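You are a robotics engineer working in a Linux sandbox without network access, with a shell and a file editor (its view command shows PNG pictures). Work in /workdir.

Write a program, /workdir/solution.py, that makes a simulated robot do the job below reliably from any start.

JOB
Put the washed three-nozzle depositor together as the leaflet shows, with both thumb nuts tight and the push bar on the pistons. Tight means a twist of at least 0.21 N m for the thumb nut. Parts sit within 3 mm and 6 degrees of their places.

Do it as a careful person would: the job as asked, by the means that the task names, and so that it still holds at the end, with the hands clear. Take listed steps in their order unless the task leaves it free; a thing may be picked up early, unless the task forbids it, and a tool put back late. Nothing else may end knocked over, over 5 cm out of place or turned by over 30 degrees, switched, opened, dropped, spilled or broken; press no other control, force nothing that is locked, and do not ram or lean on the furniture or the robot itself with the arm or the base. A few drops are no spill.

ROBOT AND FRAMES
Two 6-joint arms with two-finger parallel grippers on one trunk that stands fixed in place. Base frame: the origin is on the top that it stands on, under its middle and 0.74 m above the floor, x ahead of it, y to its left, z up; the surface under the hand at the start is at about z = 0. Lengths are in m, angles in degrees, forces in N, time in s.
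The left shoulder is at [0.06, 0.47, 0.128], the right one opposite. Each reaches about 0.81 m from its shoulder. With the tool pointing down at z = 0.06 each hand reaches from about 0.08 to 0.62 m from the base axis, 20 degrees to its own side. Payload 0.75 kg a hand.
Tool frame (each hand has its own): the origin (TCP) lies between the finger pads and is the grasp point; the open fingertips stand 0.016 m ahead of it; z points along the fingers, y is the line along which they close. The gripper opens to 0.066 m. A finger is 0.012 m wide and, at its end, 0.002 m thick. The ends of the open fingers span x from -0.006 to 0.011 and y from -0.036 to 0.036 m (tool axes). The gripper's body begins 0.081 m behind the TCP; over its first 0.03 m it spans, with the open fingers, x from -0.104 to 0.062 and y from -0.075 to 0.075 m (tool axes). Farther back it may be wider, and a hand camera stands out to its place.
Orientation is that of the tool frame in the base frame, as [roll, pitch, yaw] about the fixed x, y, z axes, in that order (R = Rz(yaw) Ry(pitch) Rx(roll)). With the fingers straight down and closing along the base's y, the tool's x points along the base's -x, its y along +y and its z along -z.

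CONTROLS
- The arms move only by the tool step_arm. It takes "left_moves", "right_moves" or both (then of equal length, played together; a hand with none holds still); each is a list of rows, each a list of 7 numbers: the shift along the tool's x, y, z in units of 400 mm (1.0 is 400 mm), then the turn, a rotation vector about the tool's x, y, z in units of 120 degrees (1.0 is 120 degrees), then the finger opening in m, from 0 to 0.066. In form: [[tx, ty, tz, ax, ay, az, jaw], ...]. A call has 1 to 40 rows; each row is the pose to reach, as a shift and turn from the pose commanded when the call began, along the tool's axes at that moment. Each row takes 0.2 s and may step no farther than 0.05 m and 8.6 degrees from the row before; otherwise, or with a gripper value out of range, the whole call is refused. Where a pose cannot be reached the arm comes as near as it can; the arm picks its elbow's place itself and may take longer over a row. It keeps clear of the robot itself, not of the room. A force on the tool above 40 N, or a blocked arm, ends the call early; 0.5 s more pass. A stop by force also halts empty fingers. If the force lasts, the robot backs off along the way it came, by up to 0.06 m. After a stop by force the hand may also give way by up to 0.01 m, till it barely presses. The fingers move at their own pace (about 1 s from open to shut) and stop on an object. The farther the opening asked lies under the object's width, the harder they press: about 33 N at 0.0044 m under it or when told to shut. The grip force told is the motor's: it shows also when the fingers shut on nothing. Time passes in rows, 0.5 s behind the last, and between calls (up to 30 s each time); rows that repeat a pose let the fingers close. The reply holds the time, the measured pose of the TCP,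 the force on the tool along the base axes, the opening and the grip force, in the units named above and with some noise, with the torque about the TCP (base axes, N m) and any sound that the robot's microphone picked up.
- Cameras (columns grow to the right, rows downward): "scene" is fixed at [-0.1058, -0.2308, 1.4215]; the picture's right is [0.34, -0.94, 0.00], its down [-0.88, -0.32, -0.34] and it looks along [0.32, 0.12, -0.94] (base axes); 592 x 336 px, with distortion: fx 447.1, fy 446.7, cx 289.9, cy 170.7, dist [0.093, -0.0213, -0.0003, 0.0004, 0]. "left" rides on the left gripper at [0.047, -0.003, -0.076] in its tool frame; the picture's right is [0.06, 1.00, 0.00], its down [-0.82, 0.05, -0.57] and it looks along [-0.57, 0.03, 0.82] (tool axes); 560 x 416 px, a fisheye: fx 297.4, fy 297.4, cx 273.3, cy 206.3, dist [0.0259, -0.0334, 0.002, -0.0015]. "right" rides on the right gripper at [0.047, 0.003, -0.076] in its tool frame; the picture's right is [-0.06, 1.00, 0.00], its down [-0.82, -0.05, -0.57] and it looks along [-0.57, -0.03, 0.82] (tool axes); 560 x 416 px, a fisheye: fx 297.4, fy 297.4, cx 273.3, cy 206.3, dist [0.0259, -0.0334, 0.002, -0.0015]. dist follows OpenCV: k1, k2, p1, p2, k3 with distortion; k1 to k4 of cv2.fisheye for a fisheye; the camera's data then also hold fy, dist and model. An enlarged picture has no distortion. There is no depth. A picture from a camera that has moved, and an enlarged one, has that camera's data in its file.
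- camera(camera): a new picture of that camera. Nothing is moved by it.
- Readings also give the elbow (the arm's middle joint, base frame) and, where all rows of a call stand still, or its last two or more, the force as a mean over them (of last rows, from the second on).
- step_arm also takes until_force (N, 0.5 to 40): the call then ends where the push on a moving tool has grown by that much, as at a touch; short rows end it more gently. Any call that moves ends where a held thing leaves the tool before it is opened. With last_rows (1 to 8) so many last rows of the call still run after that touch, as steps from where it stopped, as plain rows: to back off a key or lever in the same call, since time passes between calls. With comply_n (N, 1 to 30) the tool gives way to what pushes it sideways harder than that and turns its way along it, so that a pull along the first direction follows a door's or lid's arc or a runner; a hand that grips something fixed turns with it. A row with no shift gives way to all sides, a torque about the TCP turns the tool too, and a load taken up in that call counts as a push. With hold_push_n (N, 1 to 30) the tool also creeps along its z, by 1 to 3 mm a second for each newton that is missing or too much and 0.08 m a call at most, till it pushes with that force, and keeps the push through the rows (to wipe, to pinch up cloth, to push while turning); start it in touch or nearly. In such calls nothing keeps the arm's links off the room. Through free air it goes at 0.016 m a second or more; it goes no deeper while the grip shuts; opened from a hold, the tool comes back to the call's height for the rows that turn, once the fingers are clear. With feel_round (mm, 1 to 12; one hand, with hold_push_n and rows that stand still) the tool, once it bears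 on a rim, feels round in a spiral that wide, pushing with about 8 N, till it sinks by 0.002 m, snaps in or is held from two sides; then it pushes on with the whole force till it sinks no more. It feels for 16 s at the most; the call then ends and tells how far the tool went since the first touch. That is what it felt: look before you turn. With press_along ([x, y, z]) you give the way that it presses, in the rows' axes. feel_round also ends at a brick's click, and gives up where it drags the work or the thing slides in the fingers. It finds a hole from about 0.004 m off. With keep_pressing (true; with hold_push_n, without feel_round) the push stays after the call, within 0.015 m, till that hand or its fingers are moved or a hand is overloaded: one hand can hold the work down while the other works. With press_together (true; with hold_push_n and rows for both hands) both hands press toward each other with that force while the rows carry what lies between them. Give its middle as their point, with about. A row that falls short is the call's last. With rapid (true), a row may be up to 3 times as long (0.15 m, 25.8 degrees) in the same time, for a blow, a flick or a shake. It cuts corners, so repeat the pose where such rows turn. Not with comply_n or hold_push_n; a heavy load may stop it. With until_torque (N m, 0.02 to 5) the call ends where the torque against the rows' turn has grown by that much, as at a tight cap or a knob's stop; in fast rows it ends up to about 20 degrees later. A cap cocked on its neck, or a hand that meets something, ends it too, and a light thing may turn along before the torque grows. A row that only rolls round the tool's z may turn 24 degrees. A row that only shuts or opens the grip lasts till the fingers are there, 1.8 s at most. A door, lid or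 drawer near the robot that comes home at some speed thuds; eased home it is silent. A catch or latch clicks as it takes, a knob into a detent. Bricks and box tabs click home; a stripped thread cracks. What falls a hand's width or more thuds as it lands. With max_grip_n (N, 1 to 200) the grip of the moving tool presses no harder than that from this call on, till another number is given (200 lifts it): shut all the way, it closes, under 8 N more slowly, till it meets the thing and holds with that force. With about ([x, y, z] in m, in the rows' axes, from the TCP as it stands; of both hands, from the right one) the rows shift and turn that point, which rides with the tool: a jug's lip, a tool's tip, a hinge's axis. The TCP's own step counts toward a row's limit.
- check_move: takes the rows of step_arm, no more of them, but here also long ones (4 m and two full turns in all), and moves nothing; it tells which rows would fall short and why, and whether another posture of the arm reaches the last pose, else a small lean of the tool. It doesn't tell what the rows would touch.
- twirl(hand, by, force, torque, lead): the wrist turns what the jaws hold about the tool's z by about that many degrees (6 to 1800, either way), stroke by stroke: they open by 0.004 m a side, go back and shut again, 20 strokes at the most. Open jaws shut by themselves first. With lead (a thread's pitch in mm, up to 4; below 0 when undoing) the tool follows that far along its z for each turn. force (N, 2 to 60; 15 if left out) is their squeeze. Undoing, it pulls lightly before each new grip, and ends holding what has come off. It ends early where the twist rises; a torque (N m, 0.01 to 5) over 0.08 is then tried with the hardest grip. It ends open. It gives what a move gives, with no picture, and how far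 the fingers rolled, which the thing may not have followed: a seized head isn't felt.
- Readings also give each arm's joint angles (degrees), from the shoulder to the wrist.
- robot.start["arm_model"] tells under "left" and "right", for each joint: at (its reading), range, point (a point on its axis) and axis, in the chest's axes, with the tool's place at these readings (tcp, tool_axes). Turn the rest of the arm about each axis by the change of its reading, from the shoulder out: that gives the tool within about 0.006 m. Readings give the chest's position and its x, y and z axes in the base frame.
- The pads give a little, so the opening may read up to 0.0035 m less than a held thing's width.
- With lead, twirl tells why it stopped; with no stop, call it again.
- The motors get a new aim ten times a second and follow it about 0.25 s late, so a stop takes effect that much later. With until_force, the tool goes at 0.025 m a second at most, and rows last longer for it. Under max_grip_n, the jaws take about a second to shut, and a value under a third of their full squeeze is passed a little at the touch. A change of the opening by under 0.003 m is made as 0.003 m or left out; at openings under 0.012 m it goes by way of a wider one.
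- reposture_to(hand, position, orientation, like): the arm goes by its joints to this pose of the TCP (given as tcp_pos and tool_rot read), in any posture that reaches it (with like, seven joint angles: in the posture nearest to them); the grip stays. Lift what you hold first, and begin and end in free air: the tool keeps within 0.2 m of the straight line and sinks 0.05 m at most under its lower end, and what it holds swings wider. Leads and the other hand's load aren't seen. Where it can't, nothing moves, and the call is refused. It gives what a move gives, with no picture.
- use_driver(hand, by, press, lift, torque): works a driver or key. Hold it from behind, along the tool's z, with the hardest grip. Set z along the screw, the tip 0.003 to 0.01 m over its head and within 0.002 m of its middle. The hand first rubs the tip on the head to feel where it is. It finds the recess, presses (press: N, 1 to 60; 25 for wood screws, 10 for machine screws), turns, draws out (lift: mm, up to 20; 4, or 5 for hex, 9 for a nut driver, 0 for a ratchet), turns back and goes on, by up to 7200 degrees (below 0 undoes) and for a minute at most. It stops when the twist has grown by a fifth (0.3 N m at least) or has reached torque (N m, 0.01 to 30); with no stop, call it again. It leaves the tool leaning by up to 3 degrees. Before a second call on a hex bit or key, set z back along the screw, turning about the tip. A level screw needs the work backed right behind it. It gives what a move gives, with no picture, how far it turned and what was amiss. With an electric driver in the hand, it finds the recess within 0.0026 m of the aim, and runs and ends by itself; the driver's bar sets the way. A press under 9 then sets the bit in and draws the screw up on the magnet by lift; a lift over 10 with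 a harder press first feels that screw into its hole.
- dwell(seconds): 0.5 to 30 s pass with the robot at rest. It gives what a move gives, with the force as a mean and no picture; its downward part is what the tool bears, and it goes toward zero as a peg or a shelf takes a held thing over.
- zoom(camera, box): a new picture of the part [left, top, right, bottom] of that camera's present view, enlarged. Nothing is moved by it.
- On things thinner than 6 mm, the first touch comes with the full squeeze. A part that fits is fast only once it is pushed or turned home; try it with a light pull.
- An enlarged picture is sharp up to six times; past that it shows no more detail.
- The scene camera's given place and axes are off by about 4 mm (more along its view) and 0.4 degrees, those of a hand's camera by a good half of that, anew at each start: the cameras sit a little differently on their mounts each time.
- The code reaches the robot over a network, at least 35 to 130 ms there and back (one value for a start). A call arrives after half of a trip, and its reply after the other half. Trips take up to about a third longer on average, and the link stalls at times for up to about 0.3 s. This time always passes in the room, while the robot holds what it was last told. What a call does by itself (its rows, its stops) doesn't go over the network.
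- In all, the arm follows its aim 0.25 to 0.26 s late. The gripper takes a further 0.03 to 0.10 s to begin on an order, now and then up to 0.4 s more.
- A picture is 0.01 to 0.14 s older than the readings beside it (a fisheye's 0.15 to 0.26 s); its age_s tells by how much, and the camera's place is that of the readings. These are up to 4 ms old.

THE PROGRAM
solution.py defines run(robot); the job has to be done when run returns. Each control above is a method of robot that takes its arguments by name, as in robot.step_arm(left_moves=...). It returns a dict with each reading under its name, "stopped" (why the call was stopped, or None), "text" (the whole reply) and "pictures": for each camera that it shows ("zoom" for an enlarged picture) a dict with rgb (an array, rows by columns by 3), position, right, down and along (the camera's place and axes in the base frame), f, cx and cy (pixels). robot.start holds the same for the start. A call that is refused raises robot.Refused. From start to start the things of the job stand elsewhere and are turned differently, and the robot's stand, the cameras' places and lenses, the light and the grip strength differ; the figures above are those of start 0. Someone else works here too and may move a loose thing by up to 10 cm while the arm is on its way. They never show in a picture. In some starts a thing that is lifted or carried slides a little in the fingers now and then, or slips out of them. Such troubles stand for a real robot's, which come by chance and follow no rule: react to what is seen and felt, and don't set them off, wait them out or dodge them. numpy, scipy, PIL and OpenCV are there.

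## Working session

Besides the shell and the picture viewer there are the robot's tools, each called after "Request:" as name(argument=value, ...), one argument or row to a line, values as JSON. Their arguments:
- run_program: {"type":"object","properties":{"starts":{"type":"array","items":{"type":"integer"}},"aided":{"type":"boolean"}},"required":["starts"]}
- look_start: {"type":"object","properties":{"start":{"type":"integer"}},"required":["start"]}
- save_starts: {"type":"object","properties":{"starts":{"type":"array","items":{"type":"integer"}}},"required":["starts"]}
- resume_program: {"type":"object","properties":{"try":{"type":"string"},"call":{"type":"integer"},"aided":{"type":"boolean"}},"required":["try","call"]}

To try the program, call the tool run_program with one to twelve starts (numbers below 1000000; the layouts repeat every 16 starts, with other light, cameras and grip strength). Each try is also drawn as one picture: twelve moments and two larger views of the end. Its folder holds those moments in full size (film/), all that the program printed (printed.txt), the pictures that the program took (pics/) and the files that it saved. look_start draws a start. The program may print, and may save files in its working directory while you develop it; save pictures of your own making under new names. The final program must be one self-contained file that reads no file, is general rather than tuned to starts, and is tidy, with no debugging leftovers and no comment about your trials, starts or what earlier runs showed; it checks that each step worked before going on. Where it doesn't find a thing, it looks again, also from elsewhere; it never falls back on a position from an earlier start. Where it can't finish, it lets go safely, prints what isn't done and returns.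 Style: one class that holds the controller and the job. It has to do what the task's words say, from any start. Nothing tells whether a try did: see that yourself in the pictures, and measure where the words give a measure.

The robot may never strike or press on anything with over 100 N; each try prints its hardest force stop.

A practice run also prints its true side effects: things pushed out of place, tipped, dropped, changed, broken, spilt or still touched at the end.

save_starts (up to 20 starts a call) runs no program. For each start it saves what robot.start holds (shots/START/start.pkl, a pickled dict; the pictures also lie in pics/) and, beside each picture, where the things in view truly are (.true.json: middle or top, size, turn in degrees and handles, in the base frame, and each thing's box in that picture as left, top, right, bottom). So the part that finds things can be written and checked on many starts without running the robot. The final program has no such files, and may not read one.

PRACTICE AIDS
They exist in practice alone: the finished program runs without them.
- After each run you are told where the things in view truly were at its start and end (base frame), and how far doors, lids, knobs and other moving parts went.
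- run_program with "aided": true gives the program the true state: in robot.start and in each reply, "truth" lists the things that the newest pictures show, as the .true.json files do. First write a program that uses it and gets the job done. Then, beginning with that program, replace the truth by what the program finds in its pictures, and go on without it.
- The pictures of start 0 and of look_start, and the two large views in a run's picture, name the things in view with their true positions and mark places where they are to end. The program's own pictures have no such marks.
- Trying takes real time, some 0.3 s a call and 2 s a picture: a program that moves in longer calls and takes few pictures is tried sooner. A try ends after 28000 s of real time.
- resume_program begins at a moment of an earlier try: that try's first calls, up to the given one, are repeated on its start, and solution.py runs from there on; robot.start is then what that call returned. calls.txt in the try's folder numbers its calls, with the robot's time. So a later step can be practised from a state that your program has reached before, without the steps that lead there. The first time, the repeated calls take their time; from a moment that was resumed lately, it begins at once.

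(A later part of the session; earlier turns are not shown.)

```bash
cd /workdir; cat dev/b_parts.py; cat dev/c_vision.py
```

```text
# ---------------------------------------------------------------- the parts
# Each stands on its origin, with z up, as it does in the finished depositor.

SEATS = (-56.0, 0.0, 56.0)
STUDS = (-102.3, 102.3)
DECK, STUD_TOP, BOARD_TOP = 62.0, 171.0, 8.0


def frame_shape():
    holes = [(x, 0, 12.4) for x in SEATS]
    edges = [sweep(rounded_rectangle(116, 28.4, 3.6), bevelled(53, DECK, 0.6))]
    edges += [sweep(circle((x, 0), True, 24), [(-13.3, 53), (-13.3, DECK)], creases=(1,)) for x in SEATS]
    solids = [solid(slab(116, 28.4, 3.6, 53, DECK), holes)]
    for x in STUDS:
        leg = [(x + a, b * half, z) for a in (-5.9, 5.9) for b in (-1, 1) for half, z in ((50, 11), (26.5, 53))]
        edges += [sweep(rounded_rectangle(13.2, 70, 2, (x, 0)), bevelled(0, 11, 1)), polyhedron(leg),
                  sweep(circle((x, 0)), [(4, DECK + 5), (4, STUD_TOP - 1.9), (3, STUD_TOP)], hidden=(0,))]
        solids += [solid(slab(13.2, 70, 2, 0, 11, (x, 0))), solid(leg), solid(cone(4, DECK, 4, STUD_TOP, (x, 0))),
                   solid(cone(7.5, DECK, 7.5, DECK + 5, (x, 0)))]
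    return shape("frame", edges, solids)


def plate_shape():
    holes = [(x, 0, 16.2) for x in SEATS] + [(x, 0, 4.9) for x in STUDS]
    edges = [sweep(rounded_rectangle(116, 26, 7.7), bevelled(0, 8, 0.5), RED)]
    edges += [sweep(circle((x, 0), True, 24), bore(r, 0, 8, 1), RED, creases=(3,)) for x, _, r in holes]
    return shape("clamp plate", edges, [solid(slab(116, 26, 7.7, 0, 8), holes)])


def bar_shape():
    edges = [sweep(rounded_rectangle(82, 14, 10), bevelled(0, 14, 0.8), DARK)]
    edges += [sweep(circle((x, 0), True, 24), bore(4.6, 0, 14, 1.5), DARK, creases=(3,)) for x in SEATS]
    return shape("push bar", edges, [solid(slab(82, 14, 10, 0, 14), [(x, 0, 4.6) for x in SEATS])])


def nozzle_shape():
    edges = [sweep(circle(), [(5.4, 0), (11.6, 30)], hidden=(1,)),
             sweep(circle(), [(15, 30), (15, 40), (13, 44)], creases=(2,)), painted(9, 44, 1, ANY, Z)]
    solids = [solid(cone(15, 30, 15, 40)), solid(cone(15, 40, 13, 44)), solid(cone(5.4, 0, 11.6, 30))]
    return shape("nozzle", edges, solids, round=True)


def barrel_shape():
    edges = [sweep(circle(), [(19.2, 0), (20, 0.8), (20, 79.2), (19.2, 80)]),
             painted(15.5, 0, 1, ANY, -Z), painted(15.5, 80, 1, ANY, Z)]
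    for low, high in ((1.8, 6.8), (19.5, 20.5), (39.5, 40.5), (59.5, 60.5), (73.2, 78.2)):
        edges += [painted(20, low, -1, BAND), painted(20, high, 1, BAND)]
    return shape("barrel", edges, [solid(cone(20, 0, 20, 80), [(0, 0, 17)])], round=True)


def piston_shape():
    edges = [sweep(circle(), [(13, 0), (15, 2.5), (15, 15.2), (13.8, 16.2)]),
             painted(15, 8.3, -1, RED), painted(15, 9.9, 1, RED),
             sweep(circle(), [(7, 16.2), (7, 115)], hidden=(0,)),
             sweep(circle(), [(4, 115), (4, 129.3), (1.5, 133)], hidden=(0,))]
    solids = [solid(cone(15, 0, 15, 16)), solid(cone(7, 16, 7, 115)), solid(cone(4, 115, 3.5, 132))]
    return shape("piston", edges, solids, round=True)


def nut_shape():
    edges = [sweep(circle(), [(13.6, 4.7), (14.6, 5.7), (14.6, 16), (13.6, 17)], DARK, creases=(1, 2)),
             sweep(circle(), [(8, 0), (8, 5)], creases=(0,), hidden=(1,)), painted(4.2, 17, 1, DARK, Z), painted(4.2, 0, 1, ANY, -Z)]
    return shape("thumb nut", edges, [solid(cone(15, 5, 15, 17)), solid(cone(8, 0, 8, 5))], round=True, rough=0.45)


RACK = [(x, -12.0) for x in (-61.7, 0, 61.7)]


def left_drainer_shape():
    edges = [sweep(rounded_rectangle(100, 110, 12), bevelled(0, BOARD_TOP, 1), BLUE),
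             sweep(rounded_rectangle(95, 21, 2, (0, -12)), bevelled(42, 48, 0.7))]
    solids = [solid(slab(100, 110, 12, 0, BOARD_TOP)), solid(slab(95, 21, 2, 42, 48, (0, -12)), [(x, y, 12.4) for x, y in RACK])]
    solids += [solid(box((x - 4, x + 4), (-33, 9), (BOARD_TOP, 42))) for x in (-91, 91)]
    solids += [solid(cone(3.5, BOARD_TOP, 3.5, 16, (x, -78))) for x in (-40, 40)]
    for x in (-67, 0, 67):
        edges.append(sweep(circle((x, 68), False, 24), [(14.5, BOARD_TOP), (14.5, 13), (12.5, 16)], hidden=(0,), creases=(2,)))
        solids.append(solid(cone(14.5, BOARD_TOP, 14.5, 16, (x, 68))))
    return shape("barrel drainer", edges, solids)


def right_drainer_shape():
    edges = [sweep(rounded_rectangle(125, 110, 12), bevelled(0, BOARD_TOP, 1), BLUE)]
    solids = [solid(slab(125, 110, 12, 0, BOARD_TOP))]
    for x in (-70, 0, 70):
        edges.append(sweep(circle((x, 72), False, 24), [(19, BOARD_TOP), (19, 18)], hidden=(0,), creases=(1,)))
        solids.append(solid(cone(19, BOARD_TOP, 19, 18, (x, 72)), [(x, 72, 16)]))
    return shape("piston drainer", edges, solids)


def leaflet_shape():
    corners = [(x, y, z) for x in (-210, 210) for y, z in ((-93, 0), (59, 266), (61, 264), (-90, 0))]
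    return shape("leaflet", [polyhedron(corners)], [solid(corners + box((-210, 210), (97,), (0,)))])


FRAME, PLATE, BAR = frame_shape(), plate_shape(), bar_shape()
NOZZLE, BARREL, PISTON, NUT = nozzle_shape(), barrel_shape(), piston_shape(), nut_shape()
LEFT_DRAINER, RIGHT_DRAINER, LEAFLET = left_drainer_shape(), right_drainer_shape(), leaflet_shape()

# The robot's own mast and arm bases, and the corners of the free table top.
MAST = shape("mast", [np.zeros((0, 17))], [solid(cone(45, 0, 45, 30)), solid(cone(32, 0, 32, 700))])
BASES = shape("bases", [np.zeros((0, 17))], [solid(cone(r, 0, r, z, (60, y))) for y in (-470, 470) for r, z in ((112, 22), (70, 160))])
WORK_LOW, WORK_HIGH = np.array([-0.05, -0.55]), np.array([0.72, 0.63])

# The hand, in the tool's axes. A finger's y is counted from its gripping plane.
TIP, PAD_MIDDLE, WIDE_OPEN = 16.0, 3.4, 66.0
FINGER = [box((-1.3, 8.3), (0, 2.2), (TIP,)) + box((-19, 18), (5, 25), (-33,)),
          box((-19, 18), (5, 25), (-33,)) + box((-24, 29), (6, 26), (-46, -58)) + box((-20, 20), (8, 42), (-81,))]
FINGER_OUTLINE = [((8.55, 2.23, TIP), (16.33, 21.51, -25), (1, 1, 1)), ((8.1, 0, TIP), (-1.3, 0, TIP), (0, -1, 1)),
                  ((-1.3, 0, TIP), (-23.6, 6.24, -45), (-1, -1, 0))]


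@functools.lru_cache(maxsize=64)
def hand_shape(opening):
    """What a hand's camera sees of its own hand at an opening in mm."""
    edges, solids = [], [solid(box((-22, 22), (-75, 75), (-115, -71)))]
    for side in (-1, 1):
        solids += [solid((np.array(piece) + Y * opening / 2) * (1, side, 1)) for piece in FINGER]
        a, b, out = np.array(FINGER_OUTLINE).transpose(1, 0, 2)
        a, b = (a + 0.1 * (b - a) + Y * opening / 2) * (1, side, 1), (b - 0.1 * (b - a) + Y * opening / 2) * (1, side, 1)
        out = out * (1, side, 1)
        edges.append(edge_rows(a, b, out, -out, out, DARK, OUTLINE, 1.0))
    return shape("hand", edges, solids)


@functools.lru_cache(maxsize=64)
def hand_balls(opening):
    """Balls that fill the hand at an opening in mm: rows of x, y, z, radius and the gap that each should keep."""
    balls = [(x, y, -93, 14) for x in (-8, 8) for y in (-63, -42, -21, 0, 21, 42, 63)]
    balls += [(x, y, z, 22) for x, z in ((-45, -115), (-80, -117), (-104, -123)) for y in (-6, 6)]
    balls += [(44, 0, -92, 18)] + [(0, 0, z, 35) for z in (-140, -170, -200)]
    for side, depth in itertools.product((-1, 1), (1.1, 4, 8, 13, 20, 28, 38, 49, 62, 74, 88)):
        low_x, high_x, low_y, high_y = (np.interp(depth, (0, 49, 62, 74, 88), bound) for bound in (
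            (-1.3, -19, -24, -24, -20), (8.3, 18, 29, 29, 20), (0, 5, 6, 6, 8), (2.2, 25, 26, 26, 34)))
        radius = min((high_y - low_y) / 2, 6)
        balls += [(x, side * (opening / 2 + y), TIP - depth, radius)
                  for x in np.linspace(low_x + radius, high_x - radius, 3) for y in {low_y + radius, high_y - radius}]
    balls = np.unique(np.round(balls, 3), axis=0)
    return np.column_stack([balls, np.interp(TIP - balls[:, 2], (0, 30, 100, 200), (1.5, 2.5, 5, 12))]) * MM

# ---------------------------------------------------------------- pictures

INKS = np.array([[0, 0, 0], [0.7, -1.4, 0.7], [-0.6, 0, 0.6], [-1 / 3, -1 / 3, -1 / 3], [0.1, -1.1, 0.1]], np.float32)


def view_of(picture):
    """An enlarged (pinhole) picture, brought to a common brightness."""
    rgb = picture["rgb"].astype(np.float32)
    rgb *= 170 / np.clip(np.percentile(rgb[::4, ::4].mean(axis=2), 85), 90, 230)
    return Record(rgb=cv2.GaussianBlur(rgb, (0, 0), 0.8), f=picture["f"], fields={},
                  centre=np.array([picture["cx"], picture["cy"]]) - 0.5, size=np.array(rgb.shape[1::-1]))


def project(view, camera, points):
    local = (points - camera[:3, 3]) @ camera[:3, :3]
    return local[..., :2] / np.maximum(local[..., 2:], 1e-4) * view.f + view.centre, local[..., 2]


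def rays(view, camera, pixels):
    pixels = np.asarray(pixels, float)
    return unit(np.concatenate([(pixels - view.centre) / view.f, np.ones_like(pixels[..., :1])], -1)) @ camera[:3, :3].T


def blocked(eye, points, bodies):
    """Which points are hidden from the eye by the solids of these (pose, solids) pairs."""
    hidden = np.zeros(len(points), bool)
    for T, solids in bodies:
        start = (eye - T[:3, 3]) @ T[:3, :3]
        span = (points - eye) @ T[:3, :3]
        length = np.linalg.norm(span, axis=1)
        way = span / length[:, None]
        for part in solids:
            to_centre = part.centre - start
            near = np.flatnonzero(~hidden & (to_centre @ to_centre - (way @ to_centre).clip(0) ** 2 < part.radius ** 2))
            if not len(near):
                continue
            rate = way[near] @ part.planes[:, :3].T
            rate[np.abs(rate) < 1e-9] = 1e-9
            at = -(part.planes[:, :3] @ start + part.planes[:, 3] + 0.3 * MM) / rate
            enter = np.where(rate < 0, at, 0).max(axis=1)
            leave = np.minimum(np.where(rate > 0, at, 9).min(axis=1), length[near] - 2 * MM)
            hit = enter < leave
            for x, y, radius in part.holes:
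                hit &= np.maximum(*(np.linalg.norm(start[:2] + way[near, :2] * t[:, None] - (x, y), axis=1)
                                    for t in (enter, leave))) > radius + 0.3 * MM
            hidden[near[hit]] = True
    return hidden


def visible_edges(view, camera, T, edges, bodies, pitch=5.0, most=420):
    """The rows of an edge table that show in the view, thinned out, and a weight for each."""
    sight = unit((camera[:3, 3] - T[:3, 3]) @ T[:3, :3] - edges[:, :3])
    f1, f2 = (sight * edges[:, 6:9]).sum(axis=1), (sight * edges[:, 9:12]).sum(axis=1)
    shows = edges[:, 16].astype(int)
    index = np.flatnonzero((f1 * f2 < 0) & (shows & OUTLINE > 0) | (np.minimum(f1, f2) > 0.1) & (shows & CREASE > 0))
    points = apply(T, edges[index, :3])
    at, depth = project(view, camera, points)
    keep = (depth > 0.01) & (at > 3).all(axis=1) & (at < view.size - 4).all(axis=1)
    keep[keep] = ~blocked(camera[:3, 3], points[keep], bodies)
    index, at = index[keep], at[keep]
    length = np.linalg.norm(project(view, camera, apply(T, edges[index, :3] + edges[index, 3:6]))[0] - at, axis=1)
    share = np.minimum(length / max(pitch, length.sum() / most), 1)
    index = index[np.diff(np.floor(np.cumsum(share) + 0.5), prepend=0) > 0]
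    return index


def edge_normals(view, camera, T, rows):
    """Places, pixels and outward normals in the picture of edge rows."""
    points = apply(T, rows[:, :3])
    at = project(view, camera, points)[0]
    along = unit(project(view, camera, points + 0.01 * rows[:, 3:6] @ T[:3, :3].T)[0] - at)
    out = project(view, camera, points + 0.1 * MM * rows[:, 12:15] @ T[:3, :3].T)[0] - at
    normal = along[:, ::-1] * [1, -1]
    return points, at, normal * np.where((normal * out).sum(axis=1) < 0, -1, 1)[:, None]


def direction_fields(view, blur):
    """For each ink, at half size: where edges run which way, as cosine and sine of twice the angle."""
    if 0 not in view.fields:
        gx, gy = (cv2.Sobel(view.rgb, cv2.CV_32F, *order, scale=1 / 8) for order in ((1, 0), (0, 1)))
        layers = []
        for ink, mix in enumerate(INKS):
            if ink in (RED, BLUE):
                x, y = gx @ mix, gy @ mix
                xx, xy, yy = x * x, x * y, y * y
            else:
                if ink != ANY:
                    layers.append(layers[ANY])
                    continue
                mean = np.full(3, 1 / 3, np.float32)
                xx, xy, yy = (gx * gx) @ mean, (gx * gy) @ mean, (gy * gy) @ mean
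            norm = xx + yy + 30
            layers.append(cv2.resize(np.dstack([(xx - yy) / norm, 2 * xy / norm]), None, fx=0.5, fy=0.5, interpolation=cv2.INTER_AREA))
        view.fields[0] = layers
    if blur not in view.fields:
        padded = [cv2.copyMakeBorder(cv2.GaussianBlur(layer, (0, 0), blur / 2), 1, 1, 1, 1, cv2.BORDER_CONSTANT, value=0)
                  for layer in view.fields[0]]
        view.fields[blur] = np.stack(padded) * np.float32(np.hypot(1, blur / 2))
    return view.fields[blur]


def edge_agreement(view, pixels, normal, ink, blur):
    """How well edges of the picture lie at the pixels (..., n, 2) and across the normals."""
    fields = direction_fields(view, blur)
    rows, columns = fields.shape[1:3]
    u = np.clip(pixels[..., 0] * 0.5 + 1.25, 0, columns - 1).astype(np.int32)
    v = np.clip(pixels[..., 1] * 0.5 + 1.25, 0, rows - 1).astype(np.int32)
    found = fields.reshape(-1, 2).view(np.complex64)[:, 0].take((ink * rows + v) * columns + u)
    nx, ny = normal[..., 0].astype(np.float32), normal[..., 1].astype(np.float32)
    return found.real * (nx * nx - ny * ny) + found.imag * (2 * nx * ny)


def edge_profiles(view, at, normal, ink, reach):
    """Strength of an edge of the right ink at each step along the normals, and its exact place where it peaks."""
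    steps = np.arange(-reach - 2, reach + 3, dtype=np.float32)
    line = at[:, None] + normal[:, None] * steps[:, None]
    along = normal[:, None, ::-1] * [1, -1]
    colour = sum(cv2.remap(view.rgb, (line + k * along).astype(np.float32), None, cv2.INTER_LINEAR,
                           borderMode=cv2.BORDER_REPLICATE) for k in (-1.5, 0, 1.5)) / 3
    change = (colour[:, 2:] - colour[:, :-2]) / 2
    strength = np.where((ink == ANY)[:, None], np.sqrt((change ** 2).mean(axis=2)),
                        -np.einsum("nsc,nc->ns", change, INKS[ink]))
    before, here, after = strength[:, :-2], strength[:, 1:-1], strength[:, 2:]
    peak = (here > before) & (here >= after) & (here > 1.2)
    place = steps[2:-2] + np.where(peak, 0.5 * (before - after) / np.minimum(before - 2 * here + after, -1e-6), 0)
    return np.where(peak, here ** 2 / (here ** 2 + 16), 0), place



def pixel_rates(view, camera, origin, points):
    """How the pixels of points move (n, 2, 6) with a step of the body that carries them."""
    local = (points - camera[:3, 3]) @ camera[:3, :3]
    slope = local[:, :2] / local[:, 2:]
    shift = (camera[:3, :2].T - slope[:, :, None] * camera[:3, 2]) * (view.f / local[:, 2, None, None])
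    return np.concatenate([shift, np.cross((points - origin)[:, None], shift)], axis=2)


def root_of(covariance):
    values, vectors = np.linalg.eigh(covariance)
    return vectors * np.sqrt(values.clip(1e-14))


def searched(shown, T, root, rng):
    """The likeliest pose round T, as a step in units of the root of its covariance."""
    layers, across = [], []
    for view, camera, rows in shown:
        points, at, normal = edge_normals(view, camera, T, rows)
        rates = (pixel_rates(view, camera, T[:3, 3], points) @ root).astype(np.float32)
        layers.append((view, at.astype(np.float32), rates.reshape(-1, 6).T, normal, rows[:, 15].astype(np.int32)))
        across.extend(np.einsum("na,nak->nk", normal, rates))
    stiffness = np.transpose(across) @ across / len(across)
    spread = np.sqrt(np.trace(stiffness))
    if spread < 1.2:
        return np.zeros(6)
    tries = rng.normal(size=(int(np.clip(spread * 150, 500, 5000)), 6)) * 1.2
    for blur in [blur for blur in (10, 10, 5, 5) if blur < 0.8 * spread] + [2.5, 2.5]:
        score = sum(edge_agreement(view, at + (tries.astype(np.float32) @ rates).reshape(len(tries), -1, 2), normal, ink, blur).sum(axis=1)
                    for view, at, rates, normal, ink in layers) / len(across) - 0.004 * (tries ** 2).sum(axis=1)
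        best = tries[np.argsort(-score)[:int(6 * blur)]]
        scatter = root_of(np.linalg.inv(stiffness / (0.4 * blur) ** 2 + 4 * np.eye(6)))
        children = np.repeat(best, 24, axis=0)
        tries = np.vstack([best, children + rng.normal(size=children.shape) @ scatter.T])
    return best[0]


def edge_misses(view, camera, rows, T, rough, reach, sigma):
    """For edge rows of a shape at T: how sure the nearest edge of the picture is, how far off, and how that steps."""
    points, at, normal = edge_normals(view, camera, T, rows)
    rough = rough * view.f / np.median(project(view, camera, points)[1])
    sigma = np.hypot(sigma, rough)
    strength, place = edge_profiles(view, at, normal, rows[:, 15].astype(int), reach + int(2 * rough))
    weights = strength * np.exp(-0.5 * (place / sigma) ** 2)
    rates = np.einsum("na,nak->nk", normal, pixel_rates(view, camera, T[:3, 3], points))
    return np.column_stack([weights.max(axis=1), place[np.arange(len(rows)), weights.argmax(axis=1)] / sigma, rates / sigma])


def fit(sights, guess, covariance, form, rng):
    """The pose of a shape in one or more sights, from a guess of that covariance; None if too little of it shows."""
    def edges_shown(T, most):
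        picked = [visible_edges(each.view, each.camera, T, form.edges, each.bodies + [(T, form.solids)], most=most) for each in sights]
        return [(each.view, each.camera, form.edges[index]) for each, index in zip(sights, picked) if len(index) >= 10]

    shown = edges_shown(guess, 140 / np.sqrt(len(sights)))
    if not shown:
        return None
    root = root_of(covariance)
    step = searched(shown, guess, root, rng)
    for reach, sigma, anew in ((6, 3.0, True), (4, 2.0, False), (3, 1.2, True), (3, 1.0, False), (3, 0.9, False)):
        T = nudged(guess, root @ step)
        shown = edges_shown(T, 400) if anew else shown
        if not shown:
            return None
        misses = np.vstack([edge_misses(*each, T, form.rough, reach, sigma) for each in shown])
        weight, miss, rates = misses[:, 0], misses[:, 1], misses[:, 2:]
        information, pull = (rates.T * weight / 2) @ rates, (rates.T * weight / 2) @ miss
        step = step + np.linalg.solve(root.T @ information @ root + np.eye(6), root.T @ pull - step)
    return Record(pose=nudged(guess, root @ step), seen_at=T, information=information, pull=pull, support=weight.mean(), count=len(weight))


def camera_pose(picture):
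    u, _, vt = np.linalg.svd(np.column_stack([picture["right"], picture["down"], picture["along"]]))
    return pose(picture["position"], u @ vt)


def zoom_box(lens, middle, half):
    """A strip of a fisheye picture whose enlargement, a square as wide as the strip, is that window of slopes."""
    ends = np.array([middle - (half, 0), middle + (half, 0)])
    radius = np.maximum(np.linalg.norm(ends, axis=1, keepdims=True), 1e-6)
    pixels = ends / radius * np.arctan(radius) * lens["f"] + (lens["cx"], lens["cy"])
    height, width = lens["rgb"].shape[:2]
    row = np.clip(pixels[:, 1].mean(), 12, height - 12)
    left = np.clip(pixels[0, 0], 0, width - 100)
    return [int(left), int(row - 12), int(np.clip(pixels[1, 0], left + 100, width)), int(row + 12)]
```

```bash
cd /workdir; cat dev/off.py dev/offd.py dev/det.py; ls dev; ls runs
```

```text
# exec this: the built solution as a library, with helpers for saved runs
import os,pickle,glob,sys,json
os.chdir('/tmp'); exec(open('/workdir/solution.py').read())
BYNAME={f.name:f for f in SHAPES.values()}
def run_dir(r): return glob.glob(f'/workdir/runs/{r}*')[0]
def recs(r):
    f=open(run_dir(r)+'/rec.pkl','rb'); out=[]
    try:
        while 1: out.append(pickle.load(f))
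    except EOFError: return out
def shot(r,n):
    d=pickle.load(open(f'{run_dir(r)}/v/{n:04d}.pkl','rb')); d['rgb']=cv2.imdecode(d['jpg'],1)[...,::-1].copy()
    d['items']=[(T,BYNAME.get(n) or hand_shape(round(d['opening']/MM))) for T,n in d['items']]; d['view']=view_of(d); return d
def shots(r): return sorted(int(f[-8:-4]) for f in glob.glob(run_dir(r)+'/v/*.pkl'))
def job_at(d,st=0):
    s=DepositorJob(Record(start=pickle.load(open(f'/workdir/shots/{st}/start.pkl','rb'))))
    for T,f in d['items']:
        if f.name!='hand': s.new_thing(f,T,spread_of(1,1))
    s.frame=of(s,FRAME)[0]; arm=getattr(s,d['hand']); arm.errors=d['errors']; arm.q=d['q']; arm.camera.pose=d['mount']; return s,arm
def sheet(ims,cols=3,size=420,name='s'):
    ims=[cv2.resize(np.ascontiguousarray(im[...,::-1]),(size,size),interpolation=cv2.INTER_AREA) for im in ims]; ims+=[0*ims[0]]*(-len(ims)%cols)
    cv2.imwrite(f'/workdir/pics/{name}.png',np.vstack([np.hstack(ims[i:i+cols]) for i in range(0,len(ims),cols)]))
def overlay(d,items,color=(0,255,0),im=None,cam=None):
    im=d['rgb'].copy() if im is None else im; cam=d['cam'] if cam is None else cam; bodies=[(T,f.solids) for T,f in items]
    for T,f in items:
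        for x,y in project(d['view'],cam,apply(T,f.edges[visible_edges(d['view'],cam,T,f.edges,bodies,pitch=6,most=500),:3]))[0]: cv2.circle(im,(int(x*16),int(y*16)),14,color,-1,cv2.LINE_AA,4)
    return im
# exec this: survey dataset helpers
exec(open('/workdir/dev/off.py').read())
def load(st,cls=None):
    r=f'02[89]_start{st}'; s=(cls or DepositorJob)(Record(start=pickle.load(open(run_dir(r)+'/start.pkl','rb'))))
    views=[]; truth={}
    for n in shots(r):
        d=shot(r,n); v=d['view']; v.arm=getattr(s,d['hand']); v.q=d['q']; v.opening=d['opening']; v.raw=d['rgb']; v.n=n; views.append(v)
        for t in d['truth']: truth[(t['name'],tuple(np.round(t['centre'],2)))]=t
    return s,views,list(truth.values())
def draw(s,v,items=None,color=(0,255,0)):
    items=items or [(s.where(t),t.form) for t in s.things]
    return overlay(dict(rgb=v.raw,view=v,cam=v.camera),items,color)
# python3 dev/det.py starts... : run the detector on the survey dataset
exec(open('/workdir/dev/offd.py').read())
import time
verbose='-v' in sys.argv
class D(DepositorJob):
    def report(s,form,found):
        ts=[t for t in s.tr if t['name'] in SHAPES and SHAPES[t['name']] is form]
        def err(c):
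            T=c.fit.pose; m=apply(T,Z*form.height/2)
            if not ts: return 'no truth',0
            t=min(ts,key=lambda t:np.linalg.norm(m-t['centre'])); e=m-t['centre']
            near=min([o for o in s.things if o.form in DRAINERS],key=lambda o:np.linalg.norm(s.where(o)[:2,3]-m[:2]),default=None)
            if near and form not in DRAINERS:
                tn=[t for t in s.tr if SHAPES.get(t['name']) is near.form][0]; N=s.where(near)
                e=apply(flat_pose(*tn['centre'][:2],tn['yaw']*DEG)@inverse(N),m)-t['centre']
            tilt=angle(T[:3,2],Z)/DEG; tt=t['tilt']
            if form in (BARREL,PLATE,BAR): tilt,tt=min(tilt,180-tilt),min(tt,180-tt)
            bad=np.linalg.norm(e)>(0.006 if form not in FURNITURE else 0.04 if form in DRAINERS else .012) or abs(tilt-tt)>6 or (not form.round and abs((yaw_of(T)/DEG-t['yaw']+90*(1+(form in DRAINERS)))%(180*(1+(form in DRAINERS)))-90*(1+(form in DRAINERS)))>7)
            return f"{'BAD' if bad else 'ok '} e{np.round(e*1e3).astype(int)} tilt {tilt:.0f}/{tt:.0f} {'free' if c.free else 'flat'} sup {c.fit.support:.2f} fill {c.fill:.2f} area {c.area:.0f} n{len(c.sights)} merit {c.merit:.2f}",bad
        if not found: print(s.st,form.name,'NONE'); return
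        es=[err(c) for c in found]
        STAT.extend((form.name,s.st,k,e[1],c.fit.support,c.fill,c.area,c.free,c.merit) for k,(e,c) in enumerate(zip(es,found)))
        if verbose or es[0][1] and not (form is NUT and np.abs(np.array(es[0][0].split('[')[1].split(']')[0].split(),float)).max()<6):
            print(s.st,form.name,es[0][0],np.round(apply(found[0].fit.pose,Z*form.height/2)*1e3))
            for e in ([e for e in es[1:] if not e[1]][:1]) if es[0][1] else [e for e in es[1:] if e[1]][:1]: print('        ',e[0])
STAT=[]
for st in [int(a) for a in sys.argv[1:] if a!='-v']:
    s,V,s_tr=load(st,D); s.tr=s_tr; s.st=st; t0=time.time()
    s.study(V); print(st,'time %.0f'%(time.time()-t0),flush=True)
    S=[s.sight(v) for v in V]; s.st=-st; vb=verbose; ST=sys.stdout; sys.stdout=open('/dev/null','w')
    for f in PARTS: s.report(f,search(f,S,[(s.where(t),t.form) for t in s.things],s.rng))
    sys.stdout=ST; ims=[]
    for v in V: s.recall(v); v.camera=s.where(v.arm.camera); ims.append(draw(s,v))
    sheet(ims,4,450,f'det{st}')
    pickle.dump([r for r in STAT if abs(r[1])==st],open(f'/tmp/stat{st}.pkl','wb'))
a_geom.py
b_parts.py
base.py
c_vision.py
cal1.py
cal10.py
cal11.py
cal12.py
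cal13.py
cal2.py
cal3.py
cal4.py
cal5.py
cal6.py
cal7.pkl
cal7.py
cal8.py
cal9.py
cal_fit.py
cal_shapes.py
d_arm.py
det.py
e1.py
e2.py
e3.py
e4.py
e5.py
e6.py
e_find.py
f_grips.py
fing.py
fing2.py
g_core.py
h_moves.py
i_find.py
j_job.py
k_run.py
kin.py
lib.py
off.py
offd.py
old
plan_check.py
rec.py
sheet.py
stat.py
sub.py
t1.py
v.py
x_1.py
x_2.py
x_3.py
x_4.py
x_5.py
x_6.py
x_7.py
x_8.py
x_9.py
x_all.py
x_lib.py
x_survey.py
z_dev.py
002_start2
003_start13
004_start2
005_start2
006_start12
006_start2
006_start7
007_start2
008_start2
009_start12
009_start2
009_start7
010_start2
011_start2
012_start2
013_start2
014_start2
015_start2
016_start2
017_start2
018_start2
019_start2
020_start2
021_start2
022_start2
023_start2
024_start2
025_start2
026_start15
026_start2
027_start0
027_start13
027_start15
027_start9
028_start16
028_start17
028_start18
028_start19
028_start20
028_start21
028_start22
028_start23
029_start24
029_start25
029_start26
029_start27
029_start28
029_start29
029_start30
029_start31
```

```bash
cd /workdir; cat dev/sub.py; cat lg.sh det.sh; sed -n 1,60p dev/a_geom.py | grep -n "^def \|^class \|^[A-Z_, ]* = " ; grep -n "^def " dev/a_geom.py dev/d_arm.py; grep -h "SETBACK" runs/02[67]*/log.txt | cut -c1-150 | head -40; ls runs/027_start0
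```

```text
def sub(p,*pairs):
    p='/workdir/dev/'+p; s=open(p).read()
    for a,b in zip(pairs[::2],pairs[1::2]):
        if isinstance(a,tuple): i=s.index(a[0]); a=s[i:s.index(a[1],i)]
        assert s.count(a)==1,(p,a,s.count(a)); s=s.replace(a,b)
    open(p,'w').write(s)
#!/bin/bash
# lg.sh RUN from to [v]: short log between two call numbers
awk -v a=${2:-0} -v b=${3:-99999} '{ if (match($0,/\[[0-9]+[] ]/)) n=substr($0,RSTART+1,RLENGTH-2)+0; if ($1=="view") n=$2+0; if (n>=a && n<=b) print }' /workdir/runs/$1*/log.txt | ( [ -n "$4" ] && cat || grep -v '^  view' ) | sed 's/true \[/T[/; s/  */ /g; s/ r[0-9]* c[0-9]*\]/]/; s/; the commanded pose is now the measured one//' | grep -v "^ \['" | cut -c1-${W:-260}
#!/bin/bash
cd /workdir; ./build.sh survey; (python3 dev/det.py $1 16 17 18 19 20 21 22 23 > /tmp/d1.txt &  python3 dev/det.py $1 24 25 26 27 28 29 30 31 > /tmp/d2.txt; wait); cat /tmp/d1.txt /tmp/d2.txt | grep -v time | head -${N:-45}; grep -h time /tmp/d1.txt | tr '\n' ' '
9:MM = 0.001
10:DEG = np.pi / 180
11:X, Y, Z = np.eye(3)
14:class Record:
19:class Setback(Exception):
25:def unit(v):
30:def turn(vector):
34:def turn_vector(R):
38:def pose(p=(0, 0, 0), R=np.eye(3)):
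39:    T = np.eye(4)
44:def inverse(T):
48:def apply(T, points):
52:def shifted(T, offset):
56:def nudged(T, step):
dev/a_geom.py:25:def unit(v):
dev/a_geom.py:30:def turn(vector):
dev/a_geom.py:34:def turn_vector(R):
dev/a_geom.py:38:def pose(p=(0, 0, 0), R=np.eye(3)):
dev/a_geom.py:44:def inverse(T):
dev/a_geom.py:48:def apply(T, points):
dev/a_geom.py:52:def shifted(T, offset):
dev/a_geom.py:56:def nudged(T, step):
dev/a_geom.py:61:def step_between(A, B):
dev/a_geom.py:66:def carried(a, b):
dev/a_geom.py:73:def swing(a, b):
dev/a_geom.py:81:def angle(a, b):
dev/a_geom.py:85:def flat_pose(x, y, yaw, z=0.0):
dev/a_geom.py:89:def yaw_of(T):
dev/a_geom.py:103:def edge_rows(a, b, n1, n2, out, ink, shows, spacing=2.5):
dev/a_geom.py:111:def rounded_rectangle(half_x, half_y, radius, centre=(0, 0)):
dev/a_geom.py:118:def circle(centre=(0, 0), hole=False, sides=48):
dev/a_geom.py:124:def sweep(outline, profile, ink=ANY, creases=(), hidden=(), spacing=2.5):
dev/a_geom.py:146:def painted(radius, z, out, ink, facing=None):
dev/a_geom.py:156:def polyhedron(corners, ink=ANY, shows=OUTLINE, spacing=2.5):
dev/a_geom.py:166:def solid(corners, holes=()):
dev/a_geom.py:175:def box(xs, ys, zs):
dev/a_geom.py:179:def cone(r0, z0, r1, z1, centre=(0, 0), sides=16):
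dev/a_geom.py:184:def slab(half_x, half_y, radius, z0, z1, centre=(0, 0)):
dev/a_geom.py:189:def shape(name, edges, solids, round=False, rough=0.12):
dev/a_geom.py:194:def bevelled(z0, z1, bevel):
dev/a_geom.py:198:def bore(radius, z0, z1, chamfer):
dev/d_arm.py:14:def about(axis, angles):
dev/d_arm.py:20:def poses(p, R):
dev/d_arm.py:26:def linkage(shoulder, q):
dev/d_arm.py:37:def joints_for(shoulder, T):
dev/d_arm.py:48:def gravity_torques(shoulder, arm):
dev/d_arm.py:59:def friction_lag(shoulder, q):
dev/d_arm.py:65:def strain(q):
dev/d_arm.py:73:def body_balls(shoulder, q, balls):
dev/d_arm.py:82:def gaps(points, T, form, within):
dev/d_arm.py:95:def outside_of(columns, corners):
dev/d_arm.py:101:def rows_needed(shoulder, a, b, shift, rotation):
dev/d_arm.py:108:def rows_between(shoulder, a, b):
dev/d_arm.py:112:def eased(a, b, shoulder):
[196 t270 r297 c15] SETBACK Setback("the barrel or its place can't be made out")
[227 t334 r357 c24] SETBACK Setback('the barrel slipped out of the hand')
[261 t381 r408 c27] SETBACK Setback("the barrel doesn't show in its place")
[314 t460 r503 c31] SETBACK Setback("the barrel or its place can't be made out")
[328 t490 r560 c40] SETBACK Setback('a barrel is out of reach')
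[348 t535 r610 c49] SETBACK Setback("the barrel or its place can't be made out")
[475 t736 r829 c64] SETBACK Setback('a stud is out of reach')
[481 t744 r836 c65] SETBACK Setback('a stud is out of reach')
[487 t751 r842 c66] SETBACK Setback('a stud is out of reach')
[493 t758 r849 c66] SETBACK Setback('a stud is out of reach')
[499 t764 r855 c67] SETBACK Setback('a stud is out of reach')
[505 t772 r862 c68] SETBACK Setback('a stud is out of reach')
[511 t779 r869 c68] SETBACK Setback('a stud is out of reach')
[517 t786 r875 c69] SETBACK Setback('a stud is out of reach')
[574 t596 r805 c25] SETBACK Setback("a clamp plate won't sit right")
[912 t912 r1264 c36] SETBACK Setback("a clamp plate won't sit right")
[1254 t1228 r1768 c47] SETBACK Setback("a clamp plate won't sit right")
[1584 t1540 r2246 c59] SETBACK Setback("a clamp plate won't sit right")
[722 t982 r1645 c58] SETBACK Setback("the piston or its place can't be made out")
[770 t1098 r1807 c111] SETBACK Setback('the piston is no longer where it was')
[373 t500 r1023 c28] SETBACK Setback("the thumb nut won't go into its place")
[415 t568 r1143 c47] SETBACK Setback('the thumb nut is no longer where it was')
[424 t597 r1177 c55] SETBACK Setback('the left arm was stopped on its way: stopped in row 17 (left hand): the arm was blocked; the commanded pose is n
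[431 t611 r1191 c56] SETBACK Setback('the left arm was stopped on its way: stopped in row 21 (left hand): the arm was blocked (forearm on something ou
[438 t631 r1216 c65] SETBACK Setback('the left arm was stopped on its way: stopped in row 20 (left hand): the arm was blocked (forearm on something ou
[494 t727 r1334 c83] SETBACK Setback('a thumb nut is out of reach')
[500 t737 r1344 c84] SETBACK Setback('a thumb nut is out of reach')
[507 t750 r1356 c84] SETBACK Setback('a thumb nut is missing')
[682 t964 r1610 c53] SETBACK Setback('the piston is no longer where it was')
[691 t979 r1626 c54] SETBACK Setback('the piston is no longer where it was')
[703 t1017 r1676 c73] SETBACK Setback('the piston is no longer where it was')
[712 t1032 r1692 c75] SETBACK Setback('the piston is no longer where it was')
[721 t1049 r1709 c76] SETBACK Setback('the piston is no longer where it was')
[200 t256 r298 c17] SETBACK Setback('the barrel is no longer where it was')
[210 t279 r324 c19] SETBACK Setback('the barrel is no longer where it was')
[219 t295 r341 c21] SETBACK Setback('the barrel is no longer where it was')
[228 t314 r362 c23] SETBACK Setback('the barrel is no longer where it was')
[238 t337 r385 c25] SETBACK Setback('the barrel is no longer where it was')
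[247 t352 r401 c27] SETBACK Setback('the barrel is no longer where it was')
[257 t376 r424 c29] SETBACK Setback('the barrel is no longer where it was')
calls.txt
film
film.png
log.txt
pics
printed.txt
rec.pkl
solution.py
step1.pkl
step10.pkl
step11.pkl
step12.pkl
step13.pkl
step14.pkl
step2.pkl
step3.pkl
step4.pkl
step5.pkl
step6.pkl
step7.pkl
step8.pkl
step9.pkl
v
```

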